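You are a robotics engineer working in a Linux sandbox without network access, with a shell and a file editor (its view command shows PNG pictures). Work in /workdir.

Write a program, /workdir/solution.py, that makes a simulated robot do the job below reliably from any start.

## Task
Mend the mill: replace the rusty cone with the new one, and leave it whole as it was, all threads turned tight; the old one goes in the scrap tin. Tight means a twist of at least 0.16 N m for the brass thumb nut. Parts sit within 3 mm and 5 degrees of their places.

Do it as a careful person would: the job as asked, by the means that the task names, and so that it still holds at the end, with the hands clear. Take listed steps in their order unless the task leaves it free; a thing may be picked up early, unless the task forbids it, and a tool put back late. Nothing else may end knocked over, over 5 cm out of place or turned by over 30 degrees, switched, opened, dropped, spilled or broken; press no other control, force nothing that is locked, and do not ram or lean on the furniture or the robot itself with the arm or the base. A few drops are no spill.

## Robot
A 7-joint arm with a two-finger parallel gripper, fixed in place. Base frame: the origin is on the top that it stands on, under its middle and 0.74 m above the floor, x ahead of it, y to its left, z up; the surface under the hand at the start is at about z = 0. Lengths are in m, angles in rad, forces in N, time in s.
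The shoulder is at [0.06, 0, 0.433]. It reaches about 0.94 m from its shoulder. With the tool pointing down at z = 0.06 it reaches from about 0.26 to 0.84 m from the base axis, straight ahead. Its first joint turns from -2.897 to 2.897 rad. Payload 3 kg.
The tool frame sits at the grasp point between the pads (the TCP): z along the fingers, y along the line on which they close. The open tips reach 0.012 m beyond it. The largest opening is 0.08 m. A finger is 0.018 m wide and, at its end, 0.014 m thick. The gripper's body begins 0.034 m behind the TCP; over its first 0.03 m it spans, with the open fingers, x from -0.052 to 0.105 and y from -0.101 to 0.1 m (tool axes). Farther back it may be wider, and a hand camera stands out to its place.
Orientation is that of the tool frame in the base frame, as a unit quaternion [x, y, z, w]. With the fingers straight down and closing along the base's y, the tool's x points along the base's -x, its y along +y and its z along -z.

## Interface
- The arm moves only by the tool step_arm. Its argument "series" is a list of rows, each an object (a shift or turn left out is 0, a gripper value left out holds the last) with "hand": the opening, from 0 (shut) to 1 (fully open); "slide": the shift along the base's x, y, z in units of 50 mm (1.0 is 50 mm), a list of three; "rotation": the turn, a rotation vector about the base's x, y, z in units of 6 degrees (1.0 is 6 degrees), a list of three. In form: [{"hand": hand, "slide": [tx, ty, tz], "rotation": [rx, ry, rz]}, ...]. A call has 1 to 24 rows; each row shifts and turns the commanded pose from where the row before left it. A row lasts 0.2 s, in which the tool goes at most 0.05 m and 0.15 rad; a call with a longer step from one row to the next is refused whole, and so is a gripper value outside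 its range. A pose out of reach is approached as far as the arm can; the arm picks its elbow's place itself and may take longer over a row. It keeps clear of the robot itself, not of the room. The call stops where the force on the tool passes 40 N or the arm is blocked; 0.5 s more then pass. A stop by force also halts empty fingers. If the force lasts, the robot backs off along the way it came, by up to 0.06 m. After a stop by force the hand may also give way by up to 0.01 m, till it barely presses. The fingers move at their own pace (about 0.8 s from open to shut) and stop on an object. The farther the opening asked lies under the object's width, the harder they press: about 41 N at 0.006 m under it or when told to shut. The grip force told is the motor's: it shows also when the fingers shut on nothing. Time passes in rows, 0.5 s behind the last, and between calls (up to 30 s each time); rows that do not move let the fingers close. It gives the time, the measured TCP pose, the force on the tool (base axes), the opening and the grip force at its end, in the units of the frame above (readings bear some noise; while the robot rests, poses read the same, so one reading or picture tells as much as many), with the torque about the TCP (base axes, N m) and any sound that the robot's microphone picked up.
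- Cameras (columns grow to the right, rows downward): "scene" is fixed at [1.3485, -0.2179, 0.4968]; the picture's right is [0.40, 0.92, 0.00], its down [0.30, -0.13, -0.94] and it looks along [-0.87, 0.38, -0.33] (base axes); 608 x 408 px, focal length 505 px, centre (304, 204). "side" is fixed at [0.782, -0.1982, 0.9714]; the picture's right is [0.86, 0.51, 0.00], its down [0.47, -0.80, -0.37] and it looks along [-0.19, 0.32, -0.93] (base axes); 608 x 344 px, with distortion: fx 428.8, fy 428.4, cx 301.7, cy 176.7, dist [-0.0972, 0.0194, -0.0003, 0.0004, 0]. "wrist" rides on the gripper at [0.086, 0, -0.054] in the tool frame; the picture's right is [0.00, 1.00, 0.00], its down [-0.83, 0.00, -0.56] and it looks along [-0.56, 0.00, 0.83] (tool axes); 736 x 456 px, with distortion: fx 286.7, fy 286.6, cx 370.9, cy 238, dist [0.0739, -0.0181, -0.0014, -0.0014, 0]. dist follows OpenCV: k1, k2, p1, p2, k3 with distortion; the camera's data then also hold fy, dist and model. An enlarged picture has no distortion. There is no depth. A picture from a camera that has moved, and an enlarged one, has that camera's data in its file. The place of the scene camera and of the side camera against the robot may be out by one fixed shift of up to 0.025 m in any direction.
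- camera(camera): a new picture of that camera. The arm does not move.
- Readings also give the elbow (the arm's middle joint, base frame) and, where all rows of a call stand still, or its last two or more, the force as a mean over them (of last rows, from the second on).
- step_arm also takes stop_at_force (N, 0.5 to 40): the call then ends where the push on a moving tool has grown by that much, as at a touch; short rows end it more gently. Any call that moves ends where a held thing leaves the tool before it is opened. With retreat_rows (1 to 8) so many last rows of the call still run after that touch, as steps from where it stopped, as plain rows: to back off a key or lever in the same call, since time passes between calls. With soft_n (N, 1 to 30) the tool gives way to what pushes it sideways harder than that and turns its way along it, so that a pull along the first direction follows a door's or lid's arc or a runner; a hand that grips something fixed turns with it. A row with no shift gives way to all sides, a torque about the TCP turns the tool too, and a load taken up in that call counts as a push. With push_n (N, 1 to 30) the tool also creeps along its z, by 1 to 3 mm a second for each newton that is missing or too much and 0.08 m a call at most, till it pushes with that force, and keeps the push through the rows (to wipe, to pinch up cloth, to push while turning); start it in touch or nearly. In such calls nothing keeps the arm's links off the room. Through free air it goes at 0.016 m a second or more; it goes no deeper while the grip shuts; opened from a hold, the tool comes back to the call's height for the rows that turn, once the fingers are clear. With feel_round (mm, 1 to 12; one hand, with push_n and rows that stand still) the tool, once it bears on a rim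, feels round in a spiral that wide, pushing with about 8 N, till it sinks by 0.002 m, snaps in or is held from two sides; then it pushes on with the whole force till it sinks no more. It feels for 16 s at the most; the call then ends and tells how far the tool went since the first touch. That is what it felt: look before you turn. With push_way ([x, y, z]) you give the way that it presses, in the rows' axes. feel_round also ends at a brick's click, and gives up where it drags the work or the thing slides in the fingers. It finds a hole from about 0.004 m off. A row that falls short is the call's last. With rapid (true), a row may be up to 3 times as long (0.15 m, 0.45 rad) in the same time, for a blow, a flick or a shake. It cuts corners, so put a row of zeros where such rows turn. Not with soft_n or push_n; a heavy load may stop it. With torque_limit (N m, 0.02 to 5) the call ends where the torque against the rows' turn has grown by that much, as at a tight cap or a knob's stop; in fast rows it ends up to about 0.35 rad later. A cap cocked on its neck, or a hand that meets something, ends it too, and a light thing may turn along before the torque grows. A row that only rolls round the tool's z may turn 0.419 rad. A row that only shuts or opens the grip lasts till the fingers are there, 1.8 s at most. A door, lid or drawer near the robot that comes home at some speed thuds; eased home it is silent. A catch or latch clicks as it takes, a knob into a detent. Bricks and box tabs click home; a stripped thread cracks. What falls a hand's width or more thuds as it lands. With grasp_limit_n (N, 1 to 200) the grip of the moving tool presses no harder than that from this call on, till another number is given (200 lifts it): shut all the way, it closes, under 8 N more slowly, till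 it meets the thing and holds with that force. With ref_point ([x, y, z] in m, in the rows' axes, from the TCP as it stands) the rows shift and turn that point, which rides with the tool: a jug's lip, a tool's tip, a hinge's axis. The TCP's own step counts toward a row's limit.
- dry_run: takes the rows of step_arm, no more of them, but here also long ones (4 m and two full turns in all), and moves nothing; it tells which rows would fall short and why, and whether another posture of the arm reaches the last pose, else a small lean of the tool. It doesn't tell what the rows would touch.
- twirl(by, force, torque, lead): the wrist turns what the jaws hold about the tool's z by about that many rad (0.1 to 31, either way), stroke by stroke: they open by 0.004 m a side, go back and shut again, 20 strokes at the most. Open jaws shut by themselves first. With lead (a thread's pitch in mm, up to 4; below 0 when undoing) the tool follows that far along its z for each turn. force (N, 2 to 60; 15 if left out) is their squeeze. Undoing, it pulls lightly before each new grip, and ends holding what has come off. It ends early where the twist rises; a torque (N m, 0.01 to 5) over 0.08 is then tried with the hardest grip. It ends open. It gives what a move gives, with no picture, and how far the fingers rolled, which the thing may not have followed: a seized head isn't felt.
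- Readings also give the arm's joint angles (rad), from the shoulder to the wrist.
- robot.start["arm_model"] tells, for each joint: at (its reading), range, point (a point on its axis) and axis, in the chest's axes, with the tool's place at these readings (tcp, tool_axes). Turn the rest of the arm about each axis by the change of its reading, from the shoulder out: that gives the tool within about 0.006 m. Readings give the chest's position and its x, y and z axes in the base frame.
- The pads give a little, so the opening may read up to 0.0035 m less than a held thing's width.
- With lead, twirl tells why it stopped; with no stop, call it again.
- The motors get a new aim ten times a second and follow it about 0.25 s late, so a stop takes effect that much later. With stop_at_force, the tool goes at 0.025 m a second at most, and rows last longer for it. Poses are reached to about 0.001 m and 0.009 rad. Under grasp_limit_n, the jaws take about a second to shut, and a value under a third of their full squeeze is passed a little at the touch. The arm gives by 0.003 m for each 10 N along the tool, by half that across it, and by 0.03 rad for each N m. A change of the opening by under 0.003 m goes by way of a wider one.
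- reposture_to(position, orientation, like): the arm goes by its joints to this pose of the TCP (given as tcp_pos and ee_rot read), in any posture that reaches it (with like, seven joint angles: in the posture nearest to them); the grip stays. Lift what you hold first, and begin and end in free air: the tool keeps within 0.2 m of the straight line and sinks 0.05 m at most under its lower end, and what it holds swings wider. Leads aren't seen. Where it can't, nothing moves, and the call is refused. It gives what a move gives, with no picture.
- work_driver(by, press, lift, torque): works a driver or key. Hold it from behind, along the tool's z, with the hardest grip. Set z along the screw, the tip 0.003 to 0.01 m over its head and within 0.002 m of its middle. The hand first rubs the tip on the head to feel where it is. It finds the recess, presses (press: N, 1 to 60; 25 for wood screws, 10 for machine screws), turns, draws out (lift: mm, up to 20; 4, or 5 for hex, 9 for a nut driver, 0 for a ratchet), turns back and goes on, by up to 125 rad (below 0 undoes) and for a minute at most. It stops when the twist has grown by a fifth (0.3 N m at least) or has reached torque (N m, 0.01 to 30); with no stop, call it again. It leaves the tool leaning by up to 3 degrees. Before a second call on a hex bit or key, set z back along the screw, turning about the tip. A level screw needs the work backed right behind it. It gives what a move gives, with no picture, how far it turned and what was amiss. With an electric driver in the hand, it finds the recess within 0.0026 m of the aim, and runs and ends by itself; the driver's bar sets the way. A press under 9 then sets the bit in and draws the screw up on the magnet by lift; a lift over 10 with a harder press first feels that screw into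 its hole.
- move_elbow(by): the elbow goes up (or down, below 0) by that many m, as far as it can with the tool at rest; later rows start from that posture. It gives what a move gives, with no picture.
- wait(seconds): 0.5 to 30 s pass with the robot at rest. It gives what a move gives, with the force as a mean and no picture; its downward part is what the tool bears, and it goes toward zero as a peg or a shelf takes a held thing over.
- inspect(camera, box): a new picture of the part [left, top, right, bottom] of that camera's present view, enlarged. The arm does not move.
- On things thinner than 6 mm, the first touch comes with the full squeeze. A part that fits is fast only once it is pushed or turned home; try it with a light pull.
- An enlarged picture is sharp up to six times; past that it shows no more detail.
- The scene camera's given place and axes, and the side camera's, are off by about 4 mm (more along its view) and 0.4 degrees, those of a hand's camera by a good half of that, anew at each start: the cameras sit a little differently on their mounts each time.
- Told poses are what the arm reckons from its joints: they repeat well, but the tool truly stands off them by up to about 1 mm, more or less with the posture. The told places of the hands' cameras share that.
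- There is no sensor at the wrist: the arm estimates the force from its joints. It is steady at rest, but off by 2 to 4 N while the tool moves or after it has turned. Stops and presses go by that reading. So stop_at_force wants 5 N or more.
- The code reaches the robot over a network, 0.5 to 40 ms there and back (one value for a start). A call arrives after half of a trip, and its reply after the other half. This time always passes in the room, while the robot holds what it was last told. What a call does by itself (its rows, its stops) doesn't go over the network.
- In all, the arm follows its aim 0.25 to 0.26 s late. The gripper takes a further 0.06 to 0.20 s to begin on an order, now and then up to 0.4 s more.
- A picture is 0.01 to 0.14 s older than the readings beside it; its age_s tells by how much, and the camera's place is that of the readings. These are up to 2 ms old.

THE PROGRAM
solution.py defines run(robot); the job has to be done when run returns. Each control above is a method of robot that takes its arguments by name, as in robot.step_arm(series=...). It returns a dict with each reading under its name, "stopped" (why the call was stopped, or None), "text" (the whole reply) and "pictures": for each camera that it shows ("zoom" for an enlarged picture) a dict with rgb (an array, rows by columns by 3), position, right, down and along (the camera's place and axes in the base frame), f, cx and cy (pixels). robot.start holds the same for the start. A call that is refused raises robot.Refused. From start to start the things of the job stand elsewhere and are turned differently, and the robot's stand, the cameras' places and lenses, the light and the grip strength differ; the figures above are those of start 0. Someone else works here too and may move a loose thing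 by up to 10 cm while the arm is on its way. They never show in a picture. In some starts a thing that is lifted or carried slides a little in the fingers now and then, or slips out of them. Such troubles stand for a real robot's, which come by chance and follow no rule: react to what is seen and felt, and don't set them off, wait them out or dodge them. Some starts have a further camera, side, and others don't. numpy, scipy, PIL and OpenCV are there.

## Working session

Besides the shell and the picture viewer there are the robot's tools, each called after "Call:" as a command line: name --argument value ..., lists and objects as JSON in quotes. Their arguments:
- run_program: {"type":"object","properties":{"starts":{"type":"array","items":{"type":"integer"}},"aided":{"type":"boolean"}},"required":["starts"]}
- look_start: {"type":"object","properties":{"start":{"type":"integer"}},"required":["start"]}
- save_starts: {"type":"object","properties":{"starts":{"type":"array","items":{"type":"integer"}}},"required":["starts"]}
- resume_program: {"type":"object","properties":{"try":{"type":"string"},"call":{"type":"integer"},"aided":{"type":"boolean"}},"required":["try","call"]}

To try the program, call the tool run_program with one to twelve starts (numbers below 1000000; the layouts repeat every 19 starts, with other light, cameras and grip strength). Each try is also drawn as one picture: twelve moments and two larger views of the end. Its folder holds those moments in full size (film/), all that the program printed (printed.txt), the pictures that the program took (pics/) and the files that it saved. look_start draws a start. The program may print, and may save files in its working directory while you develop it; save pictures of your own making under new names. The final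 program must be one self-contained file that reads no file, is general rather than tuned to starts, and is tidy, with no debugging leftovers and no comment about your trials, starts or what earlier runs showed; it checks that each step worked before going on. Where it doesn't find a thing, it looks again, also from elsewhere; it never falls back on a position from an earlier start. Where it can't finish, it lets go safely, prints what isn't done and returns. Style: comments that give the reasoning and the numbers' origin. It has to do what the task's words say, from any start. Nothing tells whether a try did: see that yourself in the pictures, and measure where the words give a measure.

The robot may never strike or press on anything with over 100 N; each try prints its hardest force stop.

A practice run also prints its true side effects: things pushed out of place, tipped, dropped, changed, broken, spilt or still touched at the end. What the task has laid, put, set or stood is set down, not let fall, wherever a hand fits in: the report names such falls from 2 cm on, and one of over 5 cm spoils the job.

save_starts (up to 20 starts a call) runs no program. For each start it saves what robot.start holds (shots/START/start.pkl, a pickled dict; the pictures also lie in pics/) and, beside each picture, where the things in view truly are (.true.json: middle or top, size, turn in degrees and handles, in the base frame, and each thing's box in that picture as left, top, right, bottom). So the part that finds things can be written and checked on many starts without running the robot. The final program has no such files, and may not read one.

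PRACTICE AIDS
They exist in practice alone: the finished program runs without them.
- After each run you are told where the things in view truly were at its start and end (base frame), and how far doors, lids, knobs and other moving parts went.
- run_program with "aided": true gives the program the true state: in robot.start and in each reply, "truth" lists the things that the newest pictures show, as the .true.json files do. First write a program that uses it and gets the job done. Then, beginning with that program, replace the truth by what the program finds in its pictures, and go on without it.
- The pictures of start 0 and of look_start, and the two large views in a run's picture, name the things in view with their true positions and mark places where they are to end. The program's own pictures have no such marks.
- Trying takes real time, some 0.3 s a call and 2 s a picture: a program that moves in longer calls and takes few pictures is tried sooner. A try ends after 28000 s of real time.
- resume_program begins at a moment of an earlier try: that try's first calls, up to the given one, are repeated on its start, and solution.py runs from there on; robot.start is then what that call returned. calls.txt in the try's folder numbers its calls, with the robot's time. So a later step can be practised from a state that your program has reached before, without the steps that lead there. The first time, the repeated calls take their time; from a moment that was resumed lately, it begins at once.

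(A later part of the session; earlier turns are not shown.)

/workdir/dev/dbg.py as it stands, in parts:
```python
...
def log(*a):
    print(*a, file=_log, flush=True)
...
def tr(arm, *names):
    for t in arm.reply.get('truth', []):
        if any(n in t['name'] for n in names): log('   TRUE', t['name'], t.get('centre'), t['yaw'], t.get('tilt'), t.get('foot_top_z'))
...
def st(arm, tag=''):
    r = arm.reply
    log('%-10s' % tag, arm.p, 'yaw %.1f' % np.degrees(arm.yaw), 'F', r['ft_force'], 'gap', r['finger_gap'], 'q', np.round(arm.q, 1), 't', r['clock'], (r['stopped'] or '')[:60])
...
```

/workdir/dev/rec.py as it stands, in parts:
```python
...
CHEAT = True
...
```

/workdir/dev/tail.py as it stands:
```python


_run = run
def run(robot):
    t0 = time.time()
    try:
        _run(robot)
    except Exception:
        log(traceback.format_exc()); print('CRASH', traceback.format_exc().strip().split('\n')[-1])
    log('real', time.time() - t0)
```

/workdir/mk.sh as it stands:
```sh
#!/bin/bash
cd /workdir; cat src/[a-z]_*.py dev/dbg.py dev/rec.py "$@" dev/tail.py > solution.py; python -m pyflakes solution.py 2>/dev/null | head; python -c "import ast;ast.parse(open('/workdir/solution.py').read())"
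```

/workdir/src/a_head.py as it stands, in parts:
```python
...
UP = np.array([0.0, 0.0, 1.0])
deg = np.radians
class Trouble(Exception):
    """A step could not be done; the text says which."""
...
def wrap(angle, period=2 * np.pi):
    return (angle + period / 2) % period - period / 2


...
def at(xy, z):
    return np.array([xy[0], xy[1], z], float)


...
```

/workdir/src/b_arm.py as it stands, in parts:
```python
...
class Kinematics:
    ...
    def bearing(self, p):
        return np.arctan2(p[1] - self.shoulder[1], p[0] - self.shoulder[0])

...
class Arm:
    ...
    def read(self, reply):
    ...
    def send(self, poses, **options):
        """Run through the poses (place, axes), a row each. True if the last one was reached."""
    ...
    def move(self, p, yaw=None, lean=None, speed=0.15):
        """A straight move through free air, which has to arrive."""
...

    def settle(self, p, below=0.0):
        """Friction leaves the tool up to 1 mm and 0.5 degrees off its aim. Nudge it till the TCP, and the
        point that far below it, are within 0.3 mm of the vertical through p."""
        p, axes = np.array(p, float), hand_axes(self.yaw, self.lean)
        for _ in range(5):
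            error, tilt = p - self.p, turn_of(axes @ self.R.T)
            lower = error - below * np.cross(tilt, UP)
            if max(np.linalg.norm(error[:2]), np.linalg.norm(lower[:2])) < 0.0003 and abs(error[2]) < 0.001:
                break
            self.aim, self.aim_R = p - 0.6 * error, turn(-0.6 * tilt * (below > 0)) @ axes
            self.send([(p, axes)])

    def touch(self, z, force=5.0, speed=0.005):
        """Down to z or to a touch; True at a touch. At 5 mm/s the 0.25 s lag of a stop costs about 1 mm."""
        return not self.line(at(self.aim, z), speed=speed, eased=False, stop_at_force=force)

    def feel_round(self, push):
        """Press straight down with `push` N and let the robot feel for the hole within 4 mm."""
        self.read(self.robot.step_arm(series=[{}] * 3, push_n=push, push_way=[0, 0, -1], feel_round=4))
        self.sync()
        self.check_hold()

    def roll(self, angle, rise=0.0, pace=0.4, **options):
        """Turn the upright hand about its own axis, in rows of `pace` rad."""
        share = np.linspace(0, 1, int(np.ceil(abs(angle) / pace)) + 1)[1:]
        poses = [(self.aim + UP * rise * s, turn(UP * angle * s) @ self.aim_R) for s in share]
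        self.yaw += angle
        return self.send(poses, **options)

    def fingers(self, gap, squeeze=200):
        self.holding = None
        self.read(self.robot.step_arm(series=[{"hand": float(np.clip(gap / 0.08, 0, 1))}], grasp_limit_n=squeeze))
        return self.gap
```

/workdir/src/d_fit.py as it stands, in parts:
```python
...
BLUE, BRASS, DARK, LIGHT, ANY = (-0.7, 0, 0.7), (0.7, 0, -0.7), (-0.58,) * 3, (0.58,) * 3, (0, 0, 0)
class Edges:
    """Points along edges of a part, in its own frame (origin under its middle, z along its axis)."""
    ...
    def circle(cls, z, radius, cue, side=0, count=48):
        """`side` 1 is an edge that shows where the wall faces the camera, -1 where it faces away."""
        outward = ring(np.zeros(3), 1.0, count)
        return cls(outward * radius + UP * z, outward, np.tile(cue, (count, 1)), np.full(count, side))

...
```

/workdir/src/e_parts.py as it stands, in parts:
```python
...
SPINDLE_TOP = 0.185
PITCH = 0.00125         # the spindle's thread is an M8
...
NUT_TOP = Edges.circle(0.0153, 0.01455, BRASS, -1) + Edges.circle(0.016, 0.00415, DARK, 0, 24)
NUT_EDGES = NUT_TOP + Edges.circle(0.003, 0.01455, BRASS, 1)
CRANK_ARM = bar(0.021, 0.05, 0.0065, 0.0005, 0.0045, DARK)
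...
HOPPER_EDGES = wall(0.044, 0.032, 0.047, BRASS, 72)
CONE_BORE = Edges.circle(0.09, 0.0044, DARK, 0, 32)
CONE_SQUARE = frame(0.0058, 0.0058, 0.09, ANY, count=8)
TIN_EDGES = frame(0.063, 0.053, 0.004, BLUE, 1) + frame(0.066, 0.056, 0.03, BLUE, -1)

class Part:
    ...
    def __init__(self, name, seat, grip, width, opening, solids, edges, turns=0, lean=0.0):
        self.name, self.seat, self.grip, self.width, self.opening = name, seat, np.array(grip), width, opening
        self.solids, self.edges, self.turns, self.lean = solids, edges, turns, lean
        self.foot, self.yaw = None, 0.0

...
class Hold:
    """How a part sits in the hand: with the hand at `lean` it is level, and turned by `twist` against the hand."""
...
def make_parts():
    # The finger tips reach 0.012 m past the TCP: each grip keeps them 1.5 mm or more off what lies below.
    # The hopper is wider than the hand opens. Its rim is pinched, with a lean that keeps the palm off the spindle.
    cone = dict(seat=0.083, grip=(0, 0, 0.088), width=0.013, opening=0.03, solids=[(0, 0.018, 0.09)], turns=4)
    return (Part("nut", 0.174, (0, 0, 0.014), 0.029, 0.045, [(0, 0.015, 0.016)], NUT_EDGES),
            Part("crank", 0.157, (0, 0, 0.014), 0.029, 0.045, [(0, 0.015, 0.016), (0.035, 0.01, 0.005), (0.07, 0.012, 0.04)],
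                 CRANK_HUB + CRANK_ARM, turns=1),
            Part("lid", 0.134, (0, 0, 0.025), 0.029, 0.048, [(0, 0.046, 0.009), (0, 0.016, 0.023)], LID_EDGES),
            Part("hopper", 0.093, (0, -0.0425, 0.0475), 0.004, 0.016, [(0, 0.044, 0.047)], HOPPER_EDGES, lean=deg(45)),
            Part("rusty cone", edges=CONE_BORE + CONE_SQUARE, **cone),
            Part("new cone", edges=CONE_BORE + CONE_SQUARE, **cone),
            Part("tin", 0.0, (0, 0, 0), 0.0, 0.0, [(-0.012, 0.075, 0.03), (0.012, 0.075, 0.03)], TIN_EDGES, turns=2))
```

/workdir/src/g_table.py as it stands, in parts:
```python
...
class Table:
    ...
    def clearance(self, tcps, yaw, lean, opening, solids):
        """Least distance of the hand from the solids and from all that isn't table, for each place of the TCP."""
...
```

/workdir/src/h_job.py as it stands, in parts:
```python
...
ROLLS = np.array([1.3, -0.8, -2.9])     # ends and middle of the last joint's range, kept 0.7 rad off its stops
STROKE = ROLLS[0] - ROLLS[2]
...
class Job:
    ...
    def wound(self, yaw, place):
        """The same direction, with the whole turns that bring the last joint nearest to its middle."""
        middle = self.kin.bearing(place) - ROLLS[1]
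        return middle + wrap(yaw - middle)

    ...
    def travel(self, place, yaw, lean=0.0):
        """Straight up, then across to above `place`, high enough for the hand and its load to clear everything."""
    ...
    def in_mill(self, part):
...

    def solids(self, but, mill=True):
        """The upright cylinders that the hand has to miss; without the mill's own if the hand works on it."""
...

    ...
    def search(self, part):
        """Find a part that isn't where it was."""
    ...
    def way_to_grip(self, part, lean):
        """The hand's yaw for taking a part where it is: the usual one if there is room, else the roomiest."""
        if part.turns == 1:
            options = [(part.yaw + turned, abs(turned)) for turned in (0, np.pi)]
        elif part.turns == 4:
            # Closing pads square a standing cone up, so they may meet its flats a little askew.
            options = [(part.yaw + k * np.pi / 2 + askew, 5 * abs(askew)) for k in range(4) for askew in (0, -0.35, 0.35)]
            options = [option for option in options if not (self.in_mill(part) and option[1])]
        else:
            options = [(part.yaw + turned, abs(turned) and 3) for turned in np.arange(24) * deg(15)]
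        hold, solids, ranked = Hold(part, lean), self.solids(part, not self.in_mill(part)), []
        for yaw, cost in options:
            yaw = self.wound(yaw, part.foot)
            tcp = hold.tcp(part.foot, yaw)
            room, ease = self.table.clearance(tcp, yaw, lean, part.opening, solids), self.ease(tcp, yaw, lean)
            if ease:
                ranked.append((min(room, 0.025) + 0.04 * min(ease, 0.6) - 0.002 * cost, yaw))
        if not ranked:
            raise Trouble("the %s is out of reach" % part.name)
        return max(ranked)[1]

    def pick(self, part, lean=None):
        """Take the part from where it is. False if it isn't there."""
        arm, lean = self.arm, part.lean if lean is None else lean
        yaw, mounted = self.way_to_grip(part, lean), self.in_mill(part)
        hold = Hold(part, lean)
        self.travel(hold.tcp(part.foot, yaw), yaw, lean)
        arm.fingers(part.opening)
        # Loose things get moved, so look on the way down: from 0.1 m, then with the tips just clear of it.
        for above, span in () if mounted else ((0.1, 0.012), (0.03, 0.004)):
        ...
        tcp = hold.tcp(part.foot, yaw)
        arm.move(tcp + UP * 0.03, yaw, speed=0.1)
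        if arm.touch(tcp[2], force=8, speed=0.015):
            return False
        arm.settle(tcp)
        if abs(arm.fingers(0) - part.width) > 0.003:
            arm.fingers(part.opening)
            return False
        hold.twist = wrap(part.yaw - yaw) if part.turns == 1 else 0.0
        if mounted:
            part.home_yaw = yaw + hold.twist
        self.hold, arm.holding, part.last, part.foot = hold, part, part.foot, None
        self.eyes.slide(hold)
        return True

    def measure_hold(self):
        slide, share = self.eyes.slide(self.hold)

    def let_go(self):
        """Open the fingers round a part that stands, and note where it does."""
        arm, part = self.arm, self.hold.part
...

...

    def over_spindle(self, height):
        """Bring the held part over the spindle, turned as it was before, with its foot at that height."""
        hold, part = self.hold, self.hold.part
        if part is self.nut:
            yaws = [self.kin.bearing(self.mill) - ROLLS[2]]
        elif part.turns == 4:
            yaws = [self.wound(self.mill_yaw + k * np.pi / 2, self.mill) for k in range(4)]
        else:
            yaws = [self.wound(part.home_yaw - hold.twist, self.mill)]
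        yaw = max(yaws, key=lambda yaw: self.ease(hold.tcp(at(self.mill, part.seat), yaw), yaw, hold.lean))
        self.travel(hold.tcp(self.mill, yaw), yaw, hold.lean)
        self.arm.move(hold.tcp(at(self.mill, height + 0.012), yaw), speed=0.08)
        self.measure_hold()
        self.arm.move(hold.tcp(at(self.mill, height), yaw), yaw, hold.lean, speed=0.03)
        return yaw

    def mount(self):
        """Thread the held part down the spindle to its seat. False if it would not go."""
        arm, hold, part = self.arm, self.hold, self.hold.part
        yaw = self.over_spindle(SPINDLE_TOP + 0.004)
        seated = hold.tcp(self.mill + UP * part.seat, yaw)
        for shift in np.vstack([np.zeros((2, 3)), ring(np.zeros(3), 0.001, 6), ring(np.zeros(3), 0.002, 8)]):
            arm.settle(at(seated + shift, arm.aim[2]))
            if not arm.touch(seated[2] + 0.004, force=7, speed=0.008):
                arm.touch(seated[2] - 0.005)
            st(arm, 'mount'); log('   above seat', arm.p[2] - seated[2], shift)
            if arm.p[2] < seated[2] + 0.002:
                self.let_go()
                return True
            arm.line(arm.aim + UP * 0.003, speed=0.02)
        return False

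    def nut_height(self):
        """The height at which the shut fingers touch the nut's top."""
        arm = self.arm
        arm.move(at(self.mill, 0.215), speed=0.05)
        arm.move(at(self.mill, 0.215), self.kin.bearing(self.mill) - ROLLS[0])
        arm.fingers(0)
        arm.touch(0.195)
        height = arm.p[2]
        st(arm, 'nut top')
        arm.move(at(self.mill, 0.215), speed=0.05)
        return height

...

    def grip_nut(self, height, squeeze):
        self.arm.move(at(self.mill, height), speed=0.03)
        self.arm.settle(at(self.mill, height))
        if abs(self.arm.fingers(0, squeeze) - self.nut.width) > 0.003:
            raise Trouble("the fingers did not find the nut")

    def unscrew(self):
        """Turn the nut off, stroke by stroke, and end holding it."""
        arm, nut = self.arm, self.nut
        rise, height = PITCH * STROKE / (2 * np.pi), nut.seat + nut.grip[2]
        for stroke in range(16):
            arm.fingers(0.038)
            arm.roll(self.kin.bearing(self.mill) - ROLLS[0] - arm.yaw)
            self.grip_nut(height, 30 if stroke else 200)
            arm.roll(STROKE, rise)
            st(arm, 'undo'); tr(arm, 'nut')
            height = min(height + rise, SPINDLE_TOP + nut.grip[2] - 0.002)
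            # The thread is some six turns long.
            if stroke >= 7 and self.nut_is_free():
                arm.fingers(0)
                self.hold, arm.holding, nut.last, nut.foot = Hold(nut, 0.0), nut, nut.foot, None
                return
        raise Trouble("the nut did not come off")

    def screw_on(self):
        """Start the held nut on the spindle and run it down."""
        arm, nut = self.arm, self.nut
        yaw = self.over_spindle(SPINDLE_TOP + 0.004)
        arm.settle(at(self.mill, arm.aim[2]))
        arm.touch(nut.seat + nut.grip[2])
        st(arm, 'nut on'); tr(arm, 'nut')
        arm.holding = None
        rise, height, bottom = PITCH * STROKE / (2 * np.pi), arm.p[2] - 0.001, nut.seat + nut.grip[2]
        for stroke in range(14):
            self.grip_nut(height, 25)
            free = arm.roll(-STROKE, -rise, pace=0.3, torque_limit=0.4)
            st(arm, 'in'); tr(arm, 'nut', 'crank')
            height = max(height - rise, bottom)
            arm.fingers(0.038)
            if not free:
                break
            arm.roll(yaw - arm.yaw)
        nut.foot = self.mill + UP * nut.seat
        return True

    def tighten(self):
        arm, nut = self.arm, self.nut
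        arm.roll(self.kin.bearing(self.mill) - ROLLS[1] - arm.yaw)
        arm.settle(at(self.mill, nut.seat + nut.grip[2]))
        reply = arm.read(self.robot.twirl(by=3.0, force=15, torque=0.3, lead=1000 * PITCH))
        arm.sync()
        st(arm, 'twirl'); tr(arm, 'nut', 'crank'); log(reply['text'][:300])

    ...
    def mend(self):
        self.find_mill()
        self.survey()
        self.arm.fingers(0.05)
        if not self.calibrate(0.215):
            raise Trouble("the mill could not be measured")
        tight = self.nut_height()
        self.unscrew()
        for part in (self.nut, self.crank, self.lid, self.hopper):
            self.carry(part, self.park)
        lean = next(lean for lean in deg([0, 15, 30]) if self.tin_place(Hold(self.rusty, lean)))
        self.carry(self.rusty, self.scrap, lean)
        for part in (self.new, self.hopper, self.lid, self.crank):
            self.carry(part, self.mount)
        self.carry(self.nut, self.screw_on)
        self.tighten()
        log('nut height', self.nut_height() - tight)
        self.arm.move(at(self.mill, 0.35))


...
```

View /workdir/m.png

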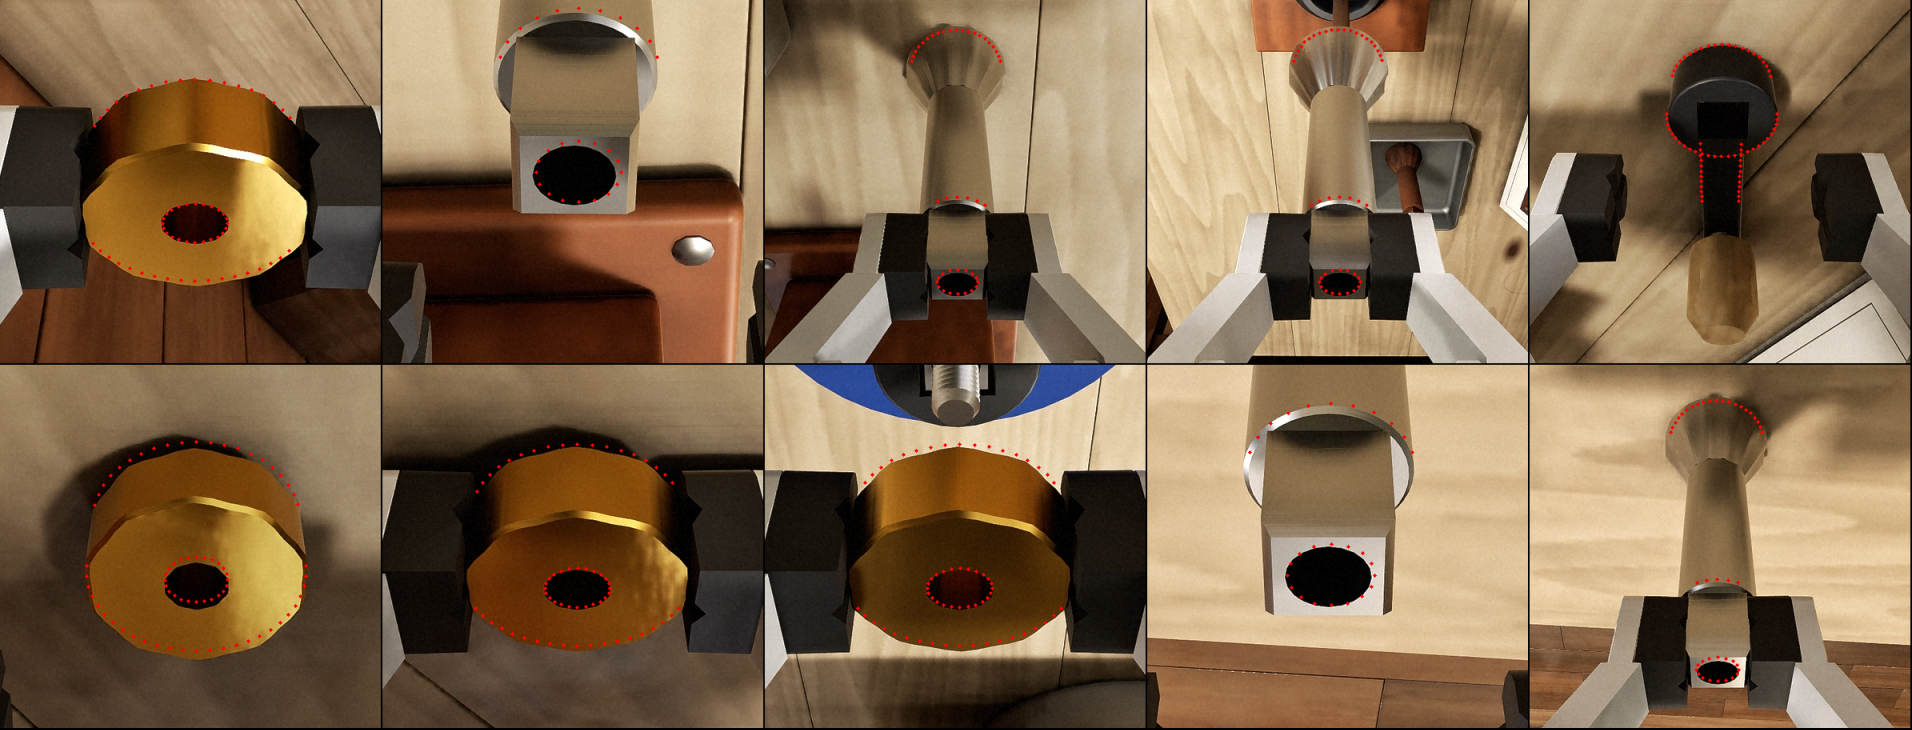

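```bash
cd /workdir && python - <<'E'
s=open('src/b_arm.py').read()
old=s[s.index("    def settle(self"):s.index("    def touch(self")]
new='''    def settle(self, p, tolerance=0.0005):
        """Friction leaves the TCP up to 1 mm off its aim; nudge it till it is near enough."""
        p = np.array(p, float)
        for _ in range(4):
            error = p - self.p
            if np.linalg.norm(error[:2]) < tolerance and abs(error[2]) < 0.0008:
                break
            self.aim = p - 0.6 * error
            self.send([(p, self.aim_R)])

'''
s=s.replace(old,new); open('src/b_arm.py','w').write(s)

s=open('src/e_parts.py').read()
s=s.replace("Edges.circle(0.003, 0.01455, BRASS, 1)","Edges.circle(0.006, 0.01455, BRASS, 1)")
s=s.replace("CONE_BORE = Edges.circle(0.09, 0.0044, DARK, 0, 32)","CONE_BORE = Edges.circle(0.09, 0.0042, DARK, 0, 32)")
s=s.replace("TIN_EDGES = ","CONE_EDGES = CONE_BORE + Edges.circle(0.0738, 0.0092, ANY, 1, 24) + Edges.circle(0.0, 0.0177, ANY, 1)\nTIN_EDGES = ")
s=s.replace("edges=CONE_BORE + CONE_SQUARE, ","").replace("solids=[(0, 0.018, 0.09)], turns=4)","solids=[(0, 0.018, 0.09)],\n                edges=CONE_EDGES, turns=4)")
open('src/e_parts.py','w').write(s)

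s=open('src/h_job.py').read()
# grips keep track of the twist
s=s.replace('''            options = [(part.yaw + turned, abs(turned) and 3) for turned in np.arange(24) * deg(15)]
''','''            options = [(part.yaw - part.twist + turned, turned and 3) for turned in np.arange(24) * deg(15)]
''')
s=s.replace('''            options = [(part.yaw + turned, abs(turned)) for turned in (0, np.pi)]
''','''            options = [(part.yaw + turned, turned / 2) for turned in (0, np.pi)]
''')
s=s.replace('''        hold.twist = wrap(part.yaw - yaw) if part.turns == 1 else 0.0
        if mounted:
            part.home_yaw = yaw + hold.twist
''','''        hold.twist = part.twist = 0.0 if part.turns == 4 else wrap(part.yaw - yaw)
''')
old=s[s.index("    def over_spindle"):s.index("    def nut_height")]
new='''    def over_spindle(self):
        """Bring the held part just over the spindle's tip, turned as it was; gives the TCP's place when it is seated."""
        arm, hold, part = self.arm, self.hold, self.hold.part
        if part is self.nut:
            yaw = self.kin.bearing(self.mill) - ROLLS[2]
        else:
            turns = np.arange(part.turns or 24) * 2 * np.pi / (part.turns or 24)
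            options = [(self.mill_yaw - hold.twist + turned, 8 * bool(turned and not part.turns)) for turned in turns]
            yaw = self.best_yaw(hold, self.mill + UP * part.seat, options, self.solids(part, mill=False))
        self.travel(hold.tcp(self.mill, yaw), yaw, hold.lean)
        arm.move(hold.tcp(at(self.mill, SPINDLE_TOP + 0.016), yaw), speed=0.08)
        self.measure_hold()
        arm.move(hold.tcp(at(self.mill, SPINDLE_TOP + 0.004), yaw), yaw, hold.lean, speed=0.03)
        arm.settle(hold.tcp(at(self.mill, SPINDLE_TOP + 0.004), yaw))
        return hold.tcp(self.mill + UP * part.seat, yaw)

    def lower(self, height):
        """Lower the held part till it bears with the TCP at this height. Where it catches sooner, feel for the hole."""
        arm = self.arm
        for _ in range(6):
            if arm.p[2] < height + 0.005 or not arm.touch(height + 0.004, force=7, speed=0.008):
                arm.touch(height - 0.008)
            st(arm, 'lower'); log('   above seat %.4f' % (arm.p[2] - height))
            if arm.p[2] > height + 0.0015:
                arm.feel_round(10)
                st(arm, 'feel'); log('   above seat %.4f' % (arm.p[2] - height))
            if arm.p[2] < height + 0.0015:
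                return True
        return False

    def mount(self):
        """Thread the held part down the spindle to its seat. False if it would not go."""
        if not self.lower(self.over_spindle()[2]):
            return False
        self.let_go()
        return True

'''
s=s.replace(old,new)
old=s[s.index("        hold, solids, ranked = Hold(part, lean)"):s.index("    def pick(self")]
new='''        return self.best_yaw(Hold(part, lean), part.foot, options, self.solids(part, not self.in_mill(part)))

    def best_yaw(self, hold, foot, options, solids):
        """Of these (yaw, cost) for the hand with the part at `foot`, the best for room and for the joints."""
        ranked = []
        for yaw, cost in options:
            yaw = self.wound(yaw, foot)
            tcp = hold.tcp(foot, yaw)
            room = self.table.clearance(tcp, yaw, hold.lean, hold.part.opening, solids)
            ease = self.ease(tcp, yaw, hold.lean)
            if ease:
                ranked.append((min(room, 0.025) + 0.04 * min(ease, 0.6) - 0.002 * cost, yaw))
        if not ranked:
            raise Trouble("the %s is out of reach" % hold.part.name)
        log('   best yaw', hold.part.name, np.round(max(ranked), 3))
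        return max(ranked)[1]

'''
s=s.replace(old,new).replace("self.best_yaw(","self.roomiest(").replace("def best_yaw(self","def roomiest(self")
old=s[s.index("    def grip_nut"):s.index("    def unscrew")]
new='''    def grip_nut(self, height, squeeze):
        self.arm.settle(at(self.mill, height), 0.001)
        if abs(self.arm.fingers(0, squeeze) - self.nut.width) > 0.003:
            raise Trouble("the fingers did not find the nut")

'''
s=s.replace(old,new)
s=s.replace('''        for stroke in range(16):
            arm.fingers(0.038)
''','''        for stroke in range(16):
            arm.fingers(0.038)
            if not stroke:
                arm.move(at(self.mill, height), speed=0.03)
''')
old=s[s.index("        yaw = self.over_spindle(SPINDLE_TOP + 0.004)\n        arm.settle(at(self.mill"):s.index("        nut.foot = self.mill + UP * nut.seat\n        return True")]
new='''        bottom = self.over_spindle()[2]
        if not self.lower(bottom + 0.008):      # it rests on the thread's start, 8 mm over its seat
            return False
        yaw = arm.yaw
        st(arm, 'nut on'); tr(arm, 'nut')
        arm.holding = None
        rise, height = PITCH * STROKE / (2 * np.pi), arm.p[2] - 0.001
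        for stroke in range(10):
            self.grip_nut(height, 25)
            free = arm.roll(-STROKE, -rise, pace=0.3, torque_limit=0.4)
            st(arm, 'in'); tr(arm, 'nut', 'crank')
            height = max(height - rise, bottom)
            arm.fingers(0.038)
            if not free:
                break
            arm.roll(yaw - arm.yaw)
'''
s=s.replace(old,new)
s=s.replace("deg([0, 15, 30])","deg([0, -15, -30])")
s=s.replace("log(reply['text'][:300])","log(reply['stopped'], reply.get('fingers rolled'))")
open('src/h_job.py','w').write(s)
s=open('src/e_parts.py').read()
s=s.replace("self.foot, self.yaw = None, 0.0","self.foot, self.yaw, self.twist = None, 0.0, 0.0")
open('src/e_parts.py','w').write(s)
E
./mk.sh; cat > dev/sum.py <<'E'
import sys,glob,re
for r in sorted(glob.glob('/workdir/runs/%s_start*'%sys.argv[1]),key=lambda r:int(r.split('start')[-1])):
    L=open(r+'/log.txt').read().split('\n'); pat=sys.argv[2] if len(sys.argv)>2 else 'SLID|MOVED|DROP|CHEAT|Error'
    print('==',r.split('/')[-1],[l for l in L if l.startswith('real')], open(r+'/printed.txt').read().strip().replace('\n',' | ')[:200])
    for l in L:
        if re.search(pat,l) and not ('thumb nut MOVED' in l and ' 0.003]' in l.replace('-0.003',' 0.003') or 'thumb nut MOVED' in l and '0.19' in l): print('  ',re.sub(r' +',' ',l)[:int(sys.argv[3]) if len(sys.argv)>3 else 150])
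E
```

```text
(no output)
```

Call:
run_program --starts '[2,20,22,23,24,25,26,27,28,29,30,31]' --aided true

```text
start 2: the program ran to its end; ended at 501 s after 281 calls; force stops 0; side effects: none; picture: runs/027_start2/film.png
truly, at the start (base frame, m): new cone middle [0.648, 0.04, 0.045], turned 80.0 degrees; brass hopper middle [0.5, 0.12, 0.117], turned 0.0 degrees; hopper lid middle [0.5, 0.12, 0.146], turned 0.0 degrees; mill crank middle [0.535, 0.12, 0.176], turned 0.0 degrees; brass thumb nut middle [0.5, 0.12, 0.182], turned 0.0 degrees; scrap top [0.711, 0.179, 0.004], turned 83.0 degrees; poppy mill leaflet middle [0.496, 0.46, 0.133], turned -1.0 degrees
truly, at the end (base frame, m): new cone middle [0.5, 0.12, 0.128], turned -94.0 degrees; brass hopper middle [0.499, 0.119, 0.117], turned 8.0 degrees; hopper lid middle [0.5, 0.12, 0.146], turned 0.0 degrees; mill crank middle [0.535, 0.118, 0.176], turned -4.0 degrees; brass thumb nut middle [0.5, 0.12, 0.188], turned 166.0 degrees; rusty cone middle [0.713, 0.18, 0.049], turned -179.0 degrees; scrap top [0.711, 0.179, 0.004], turned 83.0 degrees; scrap tin middle [0.711, 0.179, 0.015], turned 83.0 degrees; poppy mill leaflet middle [0.496, 0.46, 0.133], turned -1.0 degrees
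done

start 20: the program ran to its end; ended at 581 s after 319 calls; force stops 0; side effects: none; picture: runs/027_start20/film.png
truly, at the start (base frame, m): new cone middle [0.686, 0.104, 0.045], turned 143.0 degrees; brass hopper middle [0.5, 0.12, 0.117], turned 0.0 degrees; hopper lid middle [0.5, 0.12, 0.146], turned 0.0 degrees; mill crank middle [0.535, 0.12, 0.176], turned 0.0 degrees; brass thumb nut middle [0.5, 0.12, 0.182], turned 0.0 degrees; scrap top [0.748, 0.241, 0.004], turned 4.0 degrees; poppy mill leaflet middle [0.383, 0.38, 0.133], turned 8.0 degrees
truly, at the end (base frame, m): new cone middle [0.5, 0.12, 0.128], turned 0.0 degrees; brass hopper middle [0.499, 0.119, 0.117], turned 4.0 degrees; hopper lid middle [0.5, 0.12, 0.146], turned 0.0 degrees; mill crank middle [0.535, 0.12, 0.176], turned 0.0 degrees; brass thumb nut middle [0.5, 0.12, 0.183], turned 52.0 degrees; rusty cone middle [0.749, 0.243, 0.049], turned -175.0 degrees; scrap top [0.748, 0.241, 0.004], turned 4.0 degrees; poppy mill leaflet middle [0.383, 0.38, 0.133], turned 8.0 degrees; scrap tin middle [0.748, 0.241, 0.015], turned 4.0 degrees
done

start 22: the program ran to its end; ended at 358 s after 190 calls; force stops 0; side effects: pm cone is still touched; picture: runs/027_start22/film.png
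truly, at the start (base frame, m): new cone middle [0.415, 0.364, 0.045], turned -175.0 degrees; brass hopper middle [0.304, 0.403, 0.117], turned 45.0 degrees; hopper lid middle [0.304, 0.403, 0.146], turned 45.0 degrees; mill crank middle [0.329, 0.428, 0.176], turned 45.0 degrees; brass thumb nut middle [0.304, 0.403, 0.182], turned 45.0 degrees; scrap top [0.607, 0.516, 0.004], turned 21.0 degrees; poppy mill leaflet middle [0.055, 0.497, 0.133], turned 47.0 degrees
truly, at the end (base frame, m): new cone middle [0.304, 0.403, 0.128], turned 42.0 degrees; brass hopper middle [0.204, 0.221, 0.024], turned 32.0 degrees; hopper lid middle [0.483, 0.643, 0.012], turned -150.0 degrees; mill crank middle [0.354, 0.681, 0.019], turned 149.0 degrees; brass thumb nut middle [0.404, 0.583, 0.008], turned 31.0 degrees; rusty cone middle [0.59, 0.5, 0.049], turned -168.0 degrees; scrap top [0.607, 0.516, 0.004], turned 21.0 degrees; poppy mill leaflet middle [0.055, 0.497, 0.133], turned 47.0 degrees; scrap tin middle [0.607, 0.516, 0.015], turned 21.0 degrees
CRASH TypeError: unsupported operand type(s) for -: 'float' and 'NoneType'

start 23: the program ran to its end; ended at 425 s after 239 calls; force stops 0; side effects: pm lid on the floor; picture: runs/027_start23/film.png
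truly, at the start (base frame, m): new cone middle [0.759, 0.1, 0.045], turned -29.0 degrees; brass hopper middle [0.55, 0.12, 0.117], turned 0.0 degrees; hopper lid middle [0.55, 0.12, 0.146], turned 0.0 degrees; mill crank middle [0.585, 0.12, 0.176], turned 0.0 degrees; brass thumb nut middle [0.55, 0.12, 0.182], turned 0.0 degrees; scrap top [0.804, -0.015, 0.004], turned -9.0 degrees
truly, at the end (base frame, m): new cone middle [0.55, 0.12, 0.128], turned 0.0 degrees; brass hopper middle [0.549, 0.119, 0.117], turned 5.0 degrees; hopper lid middle [0.571, -0.727, -0.728], turned 135.0 degrees; mill crank middle [0.353, 0.229, 0.019], turned 121.0 degrees; brass thumb nut middle [0.469, -0.021, 0.008], turned -149.0 degrees; rusty cone middle [0.78, -0.014, 0.049], turned -32.0 degrees; scrap top [0.804, -0.015, 0.004], turned -9.0 degrees
the lid slipped out of the fingers
looking for the lid
not done: the lid was not found

start 24: the program ran to its end; ended at 272 s after 155 calls; force stops 0; side effects: pm cone old is still touched; picture: runs/027_start24/film.png
truly, at the start (base frame, m): new cone middle [0.319, 0.415, 0.045], turned -80.0 degrees; brass hopper middle [0.198, 0.368, 0.117], turned 45.0 degrees; hopper lid middle [0.198, 0.368, 0.146], turned 45.0 degrees; mill crank middle [0.223, 0.392, 0.176], turned 45.0 degrees; brass thumb nut middle [0.198, 0.368, 0.182], turned 45.0 degrees; scrap top [0.399, 0.552, 0.004], turned -55.0 degrees; poppy mill leaflet middle [-0.061, 0.468, 0.133], turned 38.0 degrees
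truly, at the end (base frame, m): new cone middle [0.319, 0.415, 0.045], turned -80.0 degrees; brass hopper middle [0.217, 0.587, 0.024], turned 5.0 degrees; hopper lid middle [0.337, 0.709, 0.012], turned -149.0 degrees; mill crank middle [0.592, 0.549, 0.019], turned 0.0 degrees; brass thumb nut middle [0.257, 0.668, 0.008], turned 0.0 degrees; rusty cone middle [0.399, 0.556, 0.049], turned 45.0 degrees; scrap top [0.399, 0.552, 0.004], turned -55.0 degrees; scrap tin middle [0.399, 0.552, 0.015], turned -55.0 degrees
not done: the rusty cone did not come to stand

start 25: the program ran to its end; ended at 658 s after 343 calls; force stops 0; side effects: none; picture: runs/027_start25/film.png
truly, at the start (base frame, m): new cone middle [-0.01, -0.521, 0.045], turned -85.0 degrees; brass hopper middle [0.12, -0.35, 0.117], turned -90.0 degrees; hopper lid middle [0.12, -0.35, 0.146], turned -90.0 degrees; mill crank middle [0.12, -0.385, 0.176], turned -90.0 degrees; brass thumb nut middle [0.12, -0.35, 0.182], turned -90.0 degrees; scrap top [0.168, -0.705, 0.004], turned -59.0 degrees; poppy mill leaflet middle [0.466, -0.438, 0.133], turned -92.0 degrees
truly, at the end (base frame, m): new cone middle [0.12, -0.35, 0.128], turned 87.0 degrees; brass hopper middle [0.12, -0.349, 0.117], turned -86.0 degrees; hopper lid middle [0.12, -0.35, 0.146], turned -90.0 degrees; mill crank middle [0.118, -0.385, 0.176], turned -93.0 degrees; brass thumb nut middle [0.12, -0.35, 0.182], turned 146.0 degrees; rusty cone middle [0.168, -0.708, 0.049], turned -5.0 degrees; scrap top [0.168, -0.705, 0.004], turned -59.0 degrees; poppy mill leaflet middle [0.466, -0.438, 0.133], turned -92.0 degrees
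done

start 26: the program ran to its end; ended at 201 s after 122 calls; force stops 0; side effects: pm lid is still touched; picture: runs/027_start26/film.png
truly, at the start (base frame, m): new cone middle [0.155, 0.497, 0.045], turned -72.0 degrees; brass hopper middle [0.233, 0.403, 0.117], turned 45.0 degrees; hopper lid middle [0.233, 0.403, 0.146], turned 45.0 degrees; mill crank middle [0.258, 0.428, 0.176], turned 45.0 degrees; brass thumb nut middle [0.233, 0.403, 0.182], turned 45.0 degrees; scrap top [0.367, 0.623, 0.004], turned 176.0 degrees; poppy mill leaflet middle [0.064, 0.68, 0.133], turned 48.0 degrees
truly, at the end (base frame, m): new cone middle [0.155, 0.497, 0.045], turned -72.0 degrees; brass hopper middle [0.233, 0.403, 0.117], turned 45.0 degrees; hopper lid middle [-0.107, 0.363, 0.232], turned -150.0 degrees; mill crank middle [0.494, 0.518, 0.019], turned 90.0 degrees; brass thumb nut middle [0.433, 0.423, 0.008], turned 1.0 degrees; rusty cone middle [0.233, 0.403, 0.128], turned 45.0 degrees; scrap top [0.367, 0.623, 0.004], turned 176.0 degrees; poppy mill leaflet middle [0.064, 0.68, 0.133], turned 48.0 degrees
not done: the arm cannot reach [-0.107  0.363  0.045]

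start 27: the program ran to its end; ended at 596 s after 336 calls; force stops 0; side effects: none; picture: runs/027_start27/film.png
truly, at the start (base frame, m): new cone middle [0.606, -0.322, 0.045], turned 109.0 degrees; brass hopper middle [0.403, -0.233, 0.117], turned -45.0 degrees; hopper lid middle [0.403, -0.233, 0.146], turned -45.0 degrees; mill crank middle [0.428, -0.258, 0.176], turned -45.0 degrees; brass thumb nut middle [0.403, -0.233, 0.182], turned -45.0 degrees; scrap top [0.616, -0.498, 0.004], turned -23.0 degrees
truly, at the end (base frame, m): new cone middle [0.403, -0.233, 0.128], turned -45.0 degrees; brass hopper middle [0.402, -0.233, 0.117], turned -40.0 degrees; hopper lid middle [0.403, -0.233, 0.146], turned -45.0 degrees; mill crank middle [0.428, -0.258, 0.176], turned -45.0 degrees; brass thumb nut middle [0.403, -0.233, 0.182], turned -168.0 degrees; rusty cone middle [0.616, -0.499, 0.049], turned 73.0 degrees; scrap top [0.616, -0.498, 0.004], turned -23.0 degrees; poppy mill leaflet middle [0.594, -0.103, 0.133], turned -43.0 degrees
done

start 28: the program ran to its end; ended at 637 s after 335 calls; force stops 1, the hardest at 40 N; side effects: pm nut is still touched; picture: runs/027_start28/film.png
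truly, at the start (base frame, m): new cone middle [0.689, 0.082, 0.045], turned 46.0 degrees; brass hopper middle [0.55, 0.12, 0.117], turned 0.0 degrees; hopper lid middle [0.55, 0.12, 0.146], turned 0.0 degrees; mill crank middle [0.585, 0.12, 0.176], turned 0.0 degrees; brass thumb nut middle [0.55, 0.12, 0.182], turned 0.0 degrees; scrap top [0.835, 0.056, 0.004], turned -71.0 degrees; poppy mill leaflet middle [0.55, 0.369, 0.133], turned -14.0 degrees
truly, at the end (base frame, m): new cone middle [0.55, 0.12, 0.128], turned 90.0 degrees; brass hopper middle [0.549, 0.119, 0.117], turned 5.0 degrees; hopper lid middle [0.55, 0.12, 0.146], turned 0.0 degrees; mill crank middle [0.585, 0.12, 0.176], turned 0.0 degrees; brass thumb nut middle [0.55, 0.12, 0.19], turned -3.0 degrees; rusty cone middle [0.811, 0.056, 0.049], turned 162.0 degrees; scrap top [0.835, 0.056, 0.004], turned -71.0 degrees; poppy mill leaflet middle [0.55, 0.369, 0.133], turned -14.0 degrees; scrap tin middle [0.835, 0.056, 0.015], turned -71.0 degrees
the new cone slipped out of the fingers
looking for the new cone
not done: the hand met something on its way

start 29: the program ran to its end; ended at 642 s after 365 calls; force stops 0; side effects: none; picture: runs/027_start29/film.png
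truly, at the start (base frame, m): new cone middle [0.431, -0.2, 0.045], turned -54.0 degrees; brass hopper middle [0.332, -0.233, 0.117], turned -45.0 degrees; hopper lid middle [0.332, -0.233, 0.146], turned -45.0 degrees; mill crank middle [0.357, -0.258, 0.176], turned -45.0 degrees; brass thumb nut middle [0.332, -0.233, 0.182], turned -45.0 degrees; scrap top [0.47, -0.395, 0.004], turned 133.0 degrees; poppy mill leaflet middle [0.594, -0.127, 0.133], turned -53.0 degrees; scrap tin middle [0.47, -0.395, 0.015], turned 133.0 degrees
truly, at the end (base frame, m): new cone middle [0.332, -0.233, 0.128], turned -45.0 degrees; brass hopper middle [0.331, -0.233, 0.117], turned -39.0 degrees; hopper lid middle [0.332, -0.233, 0.146], turned -45.0 degrees; mill crank middle [0.357, -0.258, 0.176], turned -45.0 degrees; brass thumb nut middle [0.332, -0.233, 0.182], turned -175.0 degrees; rusty cone middle [0.47, -0.396, 0.049], turned 32.0 degrees; scrap top [0.47, -0.395, 0.004], turned 133.0 degrees; poppy mill leaflet middle [0.594, -0.127, 0.133], turned -53.0 degrees; scrap tin middle [0.47, -0.395, 0.015], turned 133.0 degrees
looking for the hopper
done

start 30: the program ran to its end; ended at 181 s after 107 calls; force stops 0; side effects: pm lid is still touched; picture: runs/027_start30/film.png
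truly, at the start (base frame, m): new cone middle [0.432, 0.011, 0.045], turned -58.0 degrees; brass hopper middle [0.45, 0.12, 0.117], turned 0.0 degrees; hopper lid middle [0.45, 0.12, 0.146], turned 0.0 degrees; mill crank middle [0.485, 0.12, 0.176], turned 0.0 degrees; brass thumb nut middle [0.45, 0.12, 0.182], turned 0.0 degrees; scrap top [0.698, 0.007, 0.004], turned -39.0 degrees
truly, at the end (base frame, m): new cone middle [0.432, 0.011, 0.045], turned -58.0 degrees; brass hopper middle [0.45, 0.12, 0.117], turned 0.0 degrees; hopper lid middle [0.45, 0.12, 0.146], turned 0.0 degrees; mill crank middle [0.827, 0.11, 0.019], turned 61.0 degrees; brass thumb nut middle [0.75, 0.16, 0.008], turned -89.0 degrees; rusty cone middle [0.45, 0.12, 0.128], turned 0.0 degrees; scrap top [0.698, 0.007, 0.004], turned -39.0 degrees; poppy mill leaflet middle [0.431, 0.338, 0.133], turned -12.0 degrees; scrap tin middle [0.698, 0.007, 0.015], turned -39.0 degrees
not done: there is no room for the lid

start 31: the program ran to its end; ended at 189 s after 119 calls; force stops 0; side effects: pm lid is still touched; picture: runs/027_start31/film.png
truly, at the start (base frame, m): new cone middle [0.498, 0.441, 0.045], turned -77.0 degrees; brass hopper middle [0.445, 0.262, 0.117], turned 45.0 degrees; hopper lid middle [0.445, 0.262, 0.146], turned 45.0 degrees; mill crank middle [0.47, 0.287, 0.176], turned 45.0 degrees; brass thumb nut middle [0.445, 0.262, 0.182], turned 45.0 degrees; scrap top [0.651, 0.377, 0.004], turned 155.0 degrees; poppy mill leaflet middle [0.288, 0.483, 0.133], turned 52.0 degrees
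truly, at the end (base frame, m): new cone middle [0.498, 0.441, 0.045], turned -77.0 degrees; brass hopper middle [0.445, 0.262, 0.117], turned 45.0 degrees; hopper lid middle [0.445, 0.262, 0.146], turned 45.0 degrees; mill crank middle [0.605, 0.557, 0.019], turned 90.0 degrees; brass thumb nut middle [0.446, 0.081, 0.008], turned -58.0 degrees; rusty cone middle [0.445, 0.261, 0.128], turned 45.0 degrees; scrap top [0.651, 0.377, 0.004], turned 155.0 degrees; poppy mill leaflet middle [0.288, 0.483, 0.133], turned 52.0 degrees; scrap tin middle [0.651, 0.377, 0.015], turned 155.0 degrees
not done: there is no room for the lid
```

```bash
cd /workdir; python dev/sum.py 027 'SLID|MOVED|DROP|Error' 135
```

```text
== 027_start2 ['real 409.8686738014221'] done
    # rusty cone SLID [0.0008 0.0007 0.0456] by [0.0006 0.0004 0.0026] yaw 0 tilt 0 t 252.8 tcp [0.648 0.1618 0.2926] gap 0.013
    # new cone MOVED [0.5 0.12 0.128] by [0. 0.001 0. ] yaw -94 tilt 0 t 425.4 tcp [0.4999 0.1204 0.1719] gap 0.0289
== 027_start20 ['real 470.2878952026367'] done
    # brass hopper MOVED [ 0.844 -0.062 0.024] by [ 0.003 -0.001 0. ] yaw 155 tilt 0 t 347.5 tcp [ 0.8719 -0.0307 0.0481] gap 0.0037
    # brass hopper SLID [-0.014 0.043 0.0184] by [ 0.0017 0.0013 -0.001 ] yaw 20 tilt 3 t 377.0 tcp [0.4905 0.0764 0.1404] gap 0.0034
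== 027_start22 ['real 325.6509041786194'] CRASH TypeError: unsupported operand type(s) for -: 'float' and 'NoneType'
    # mill crank SLID [-0.0363 -0.0003 -0.0011] by [-0.0015 -0.0006 0.0028] yaw -1 tilt 7 t 162.6 tcp [0.3843 0.6627 0.0349] gap 0.0292
    # mill crank SLID [-0.0354 -0.001 -0.0057] by [ 0.0008 -0.0007 -0.0046] yaw -1 tilt 0 t 168.0 tcp [0.3842 0.6625 0.0131] gap 0.0292
    # hopper lid SLID [-0.001 -0.0001 0.0183] by [-0.0008 -0.0004 0.0038] yaw 0 tilt 0 t 194.4 tcp [0.449 0.5947 0.2803] gap 0.029
    # rusty cone SLID [0.0012 0.0003 0.0484] by [0.0012 0.0001 0.006 ] yaw -0 tilt 0 t 260.1 tcp [0.5869 0.494 0.2934] gap 0.013
    # new cone MOVED [0.415 0.364 0.045] by [0. 0. 0.] yaw 168 tilt 0 t 293.5 tcp [0.4152 0.3636 0.0882] gap 0.013
    # new cone SLID [-0.0001 0.0007 0.0468] by [0.0005 0.0015 0.0034] yaw 0 tilt 0 t 302.2 tcp [0.3063 0.4024 0.2928] gap 0.013
   TypeError: unsupported operand type(s) for -: 'float' and 'NoneType'
== 027_start23 ['real 368.5301079750061'] the lid slipped out of the fingers | looking for the lid | not done: the lid was not found
    # mill crank SLID [-0.0362 0.001 -0.0017] by [-0.0017 0.0006 0.0031] yaw 0 tilt 7 t 160.4 tcp [0.3718 0.1991 0.2803] gap 0.0291
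    # mill crank SLID [-0.0343 0.0016 -0.0066] by [ 0.0018 0.0006 -0.0049] yaw 1 tilt 0 t 169.8 tcp [0.3716 0.2001 0.0124] gap 0.0291
    # hopper lid SLID [0.3816 0.0308 0.7796] by [0.3824 0.0305 0.7597] yaw 73 tilt 93 t 416.4 tcp [0.6155 0.0311 0.2805] gap 0.0
   DROP [0.6155 0.0311 0.2805] yaw 94.8 F [-0.9, -1.0, 1.7] gap 0.0 q [ 0.1 0.2 -0. 2.2 0. 0.7 -1.6] t 416.4 stopped in row 15: the held t
    # hopper lid MOVED [ 0.571 -0.727 -0.728] by [-0.027 -0.025 -0.033] yaw 135 tilt 180 t 418.6 tcp [0.6149 0.0305 0.4202] gap 0.0
== 027_start24 ['real 219.78513646125793'] not done: the rusty cone did not come to stand
    # rusty cone SLID [-0. 0.0004 0.0526] by [0.0003 0. 0.0052] yaw -180 tilt 1 t 268.1 tcp [0.3996 0.5561 0.1116] gap 0.0128
== 027_start25 ['real 541.6539433002472'] done
    # mill crank SLID [-0.0351 -0.0008 -0.0029] by [-0.0002 0.0002 0.0024] yaw -0 tilt 3 t 475.5 tcp [ 0.1203 -0.3501 0.1722] gap 0.029
== 027_start26 ['real 173.19394087791443'] not done: the arm cannot reach [-0.107  0.363  0.045]
== 027_start27 ['real 461.9879238605499'] done
== 027_start28 ['real 488.56802201271057'] the new cone slipped out of the fingers | looking for the new cone | not done: the hand met something on its way
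    # mill crank SLID [-0.0357 0.0004 -0.0017] by [-0.0004 0.0007 0.0027] yaw 1 tilt 7 t 168.5 tcp [0.3702 0.1993 0.0344] gap 0.0292
    # mill crank SLID [-0.0355 0.0001 -0.0058] by [ 0.0002 -0.0003 -0.0041] yaw 1 tilt 0 t 173.9 tcp [0.3708 0.1993 0.0131] gap 0.0292
   DROP [0.6897 0.0825 0.182 ] yaw 137.3 F [-1.2, -1.6, 0.2] gap 0.0 q [ 0.2 0.6 -0.1 1.9 0.1 0.6 -2.3] t 321.1 stopped in row 8: the held
    # brass hopper MOVED [0.286 0.058 0.024] by [-0.002 -0.001 0. ] yaw 5 tilt 0 t 450.9 tcp [0.288 0.0165 0.0476] gap 0.0038
    # mill crank SLID [-0.0359 -0.0011 -0.0024] by [-0.0012 -0.0009 0.0029] yaw -2 tilt 4 t 547.6 tcp [0.5491 0.1192 0.2796] gap 0.0292
    # mill crank SLID [-0.0349 -0.0017 -0.0047] by [ 0.001 -0.0006 -0.0023] yaw -2 tilt 1 t 566.3 tcp [0.5501 0.1189 0.1719] gap 0.0292
    # brass thumb nut SLID [-0.0005 -0.0006 0.0086] by [-0.0003 -0.0008 0.0029] yaw -180 tilt 1 t 593.1 tcp [0.5403 0.1032 0.2796] gap 0.0
== 027_start29 ['real 501.96363615989685'] looking for the hopper | done
    # brass hopper MOVED [ 0.151 -0.249 0.024] by [-0.04 0.084 0. ] yaw 3 tilt 0 t 340.9 tcp [ 0.1914 -0.3748 0.077 ] gap 0.0161
    # brass hopper MOVED [ 0.149 -0.25 0.024] by [-0.002 -0.001 0. ] yaw 7 tilt 0 t 369.8 tcp [ 0.1409 -0.2906 0.0472] gap 0.0039
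== 027_start30 ['real 162.4328110218048'] not done: there is no room for the lid
    # mill crank SLID [-0.034 -0.0005 -0.0061] by [ 0.0017 -0.0004 -0.0014] yaw 1 tilt 0 t 164.8 tcp [0.8097 0.0808 0.0126] gap 0.029
== 027_start31 ['real 165.13432145118713'] not done: there is no room for the lid
```

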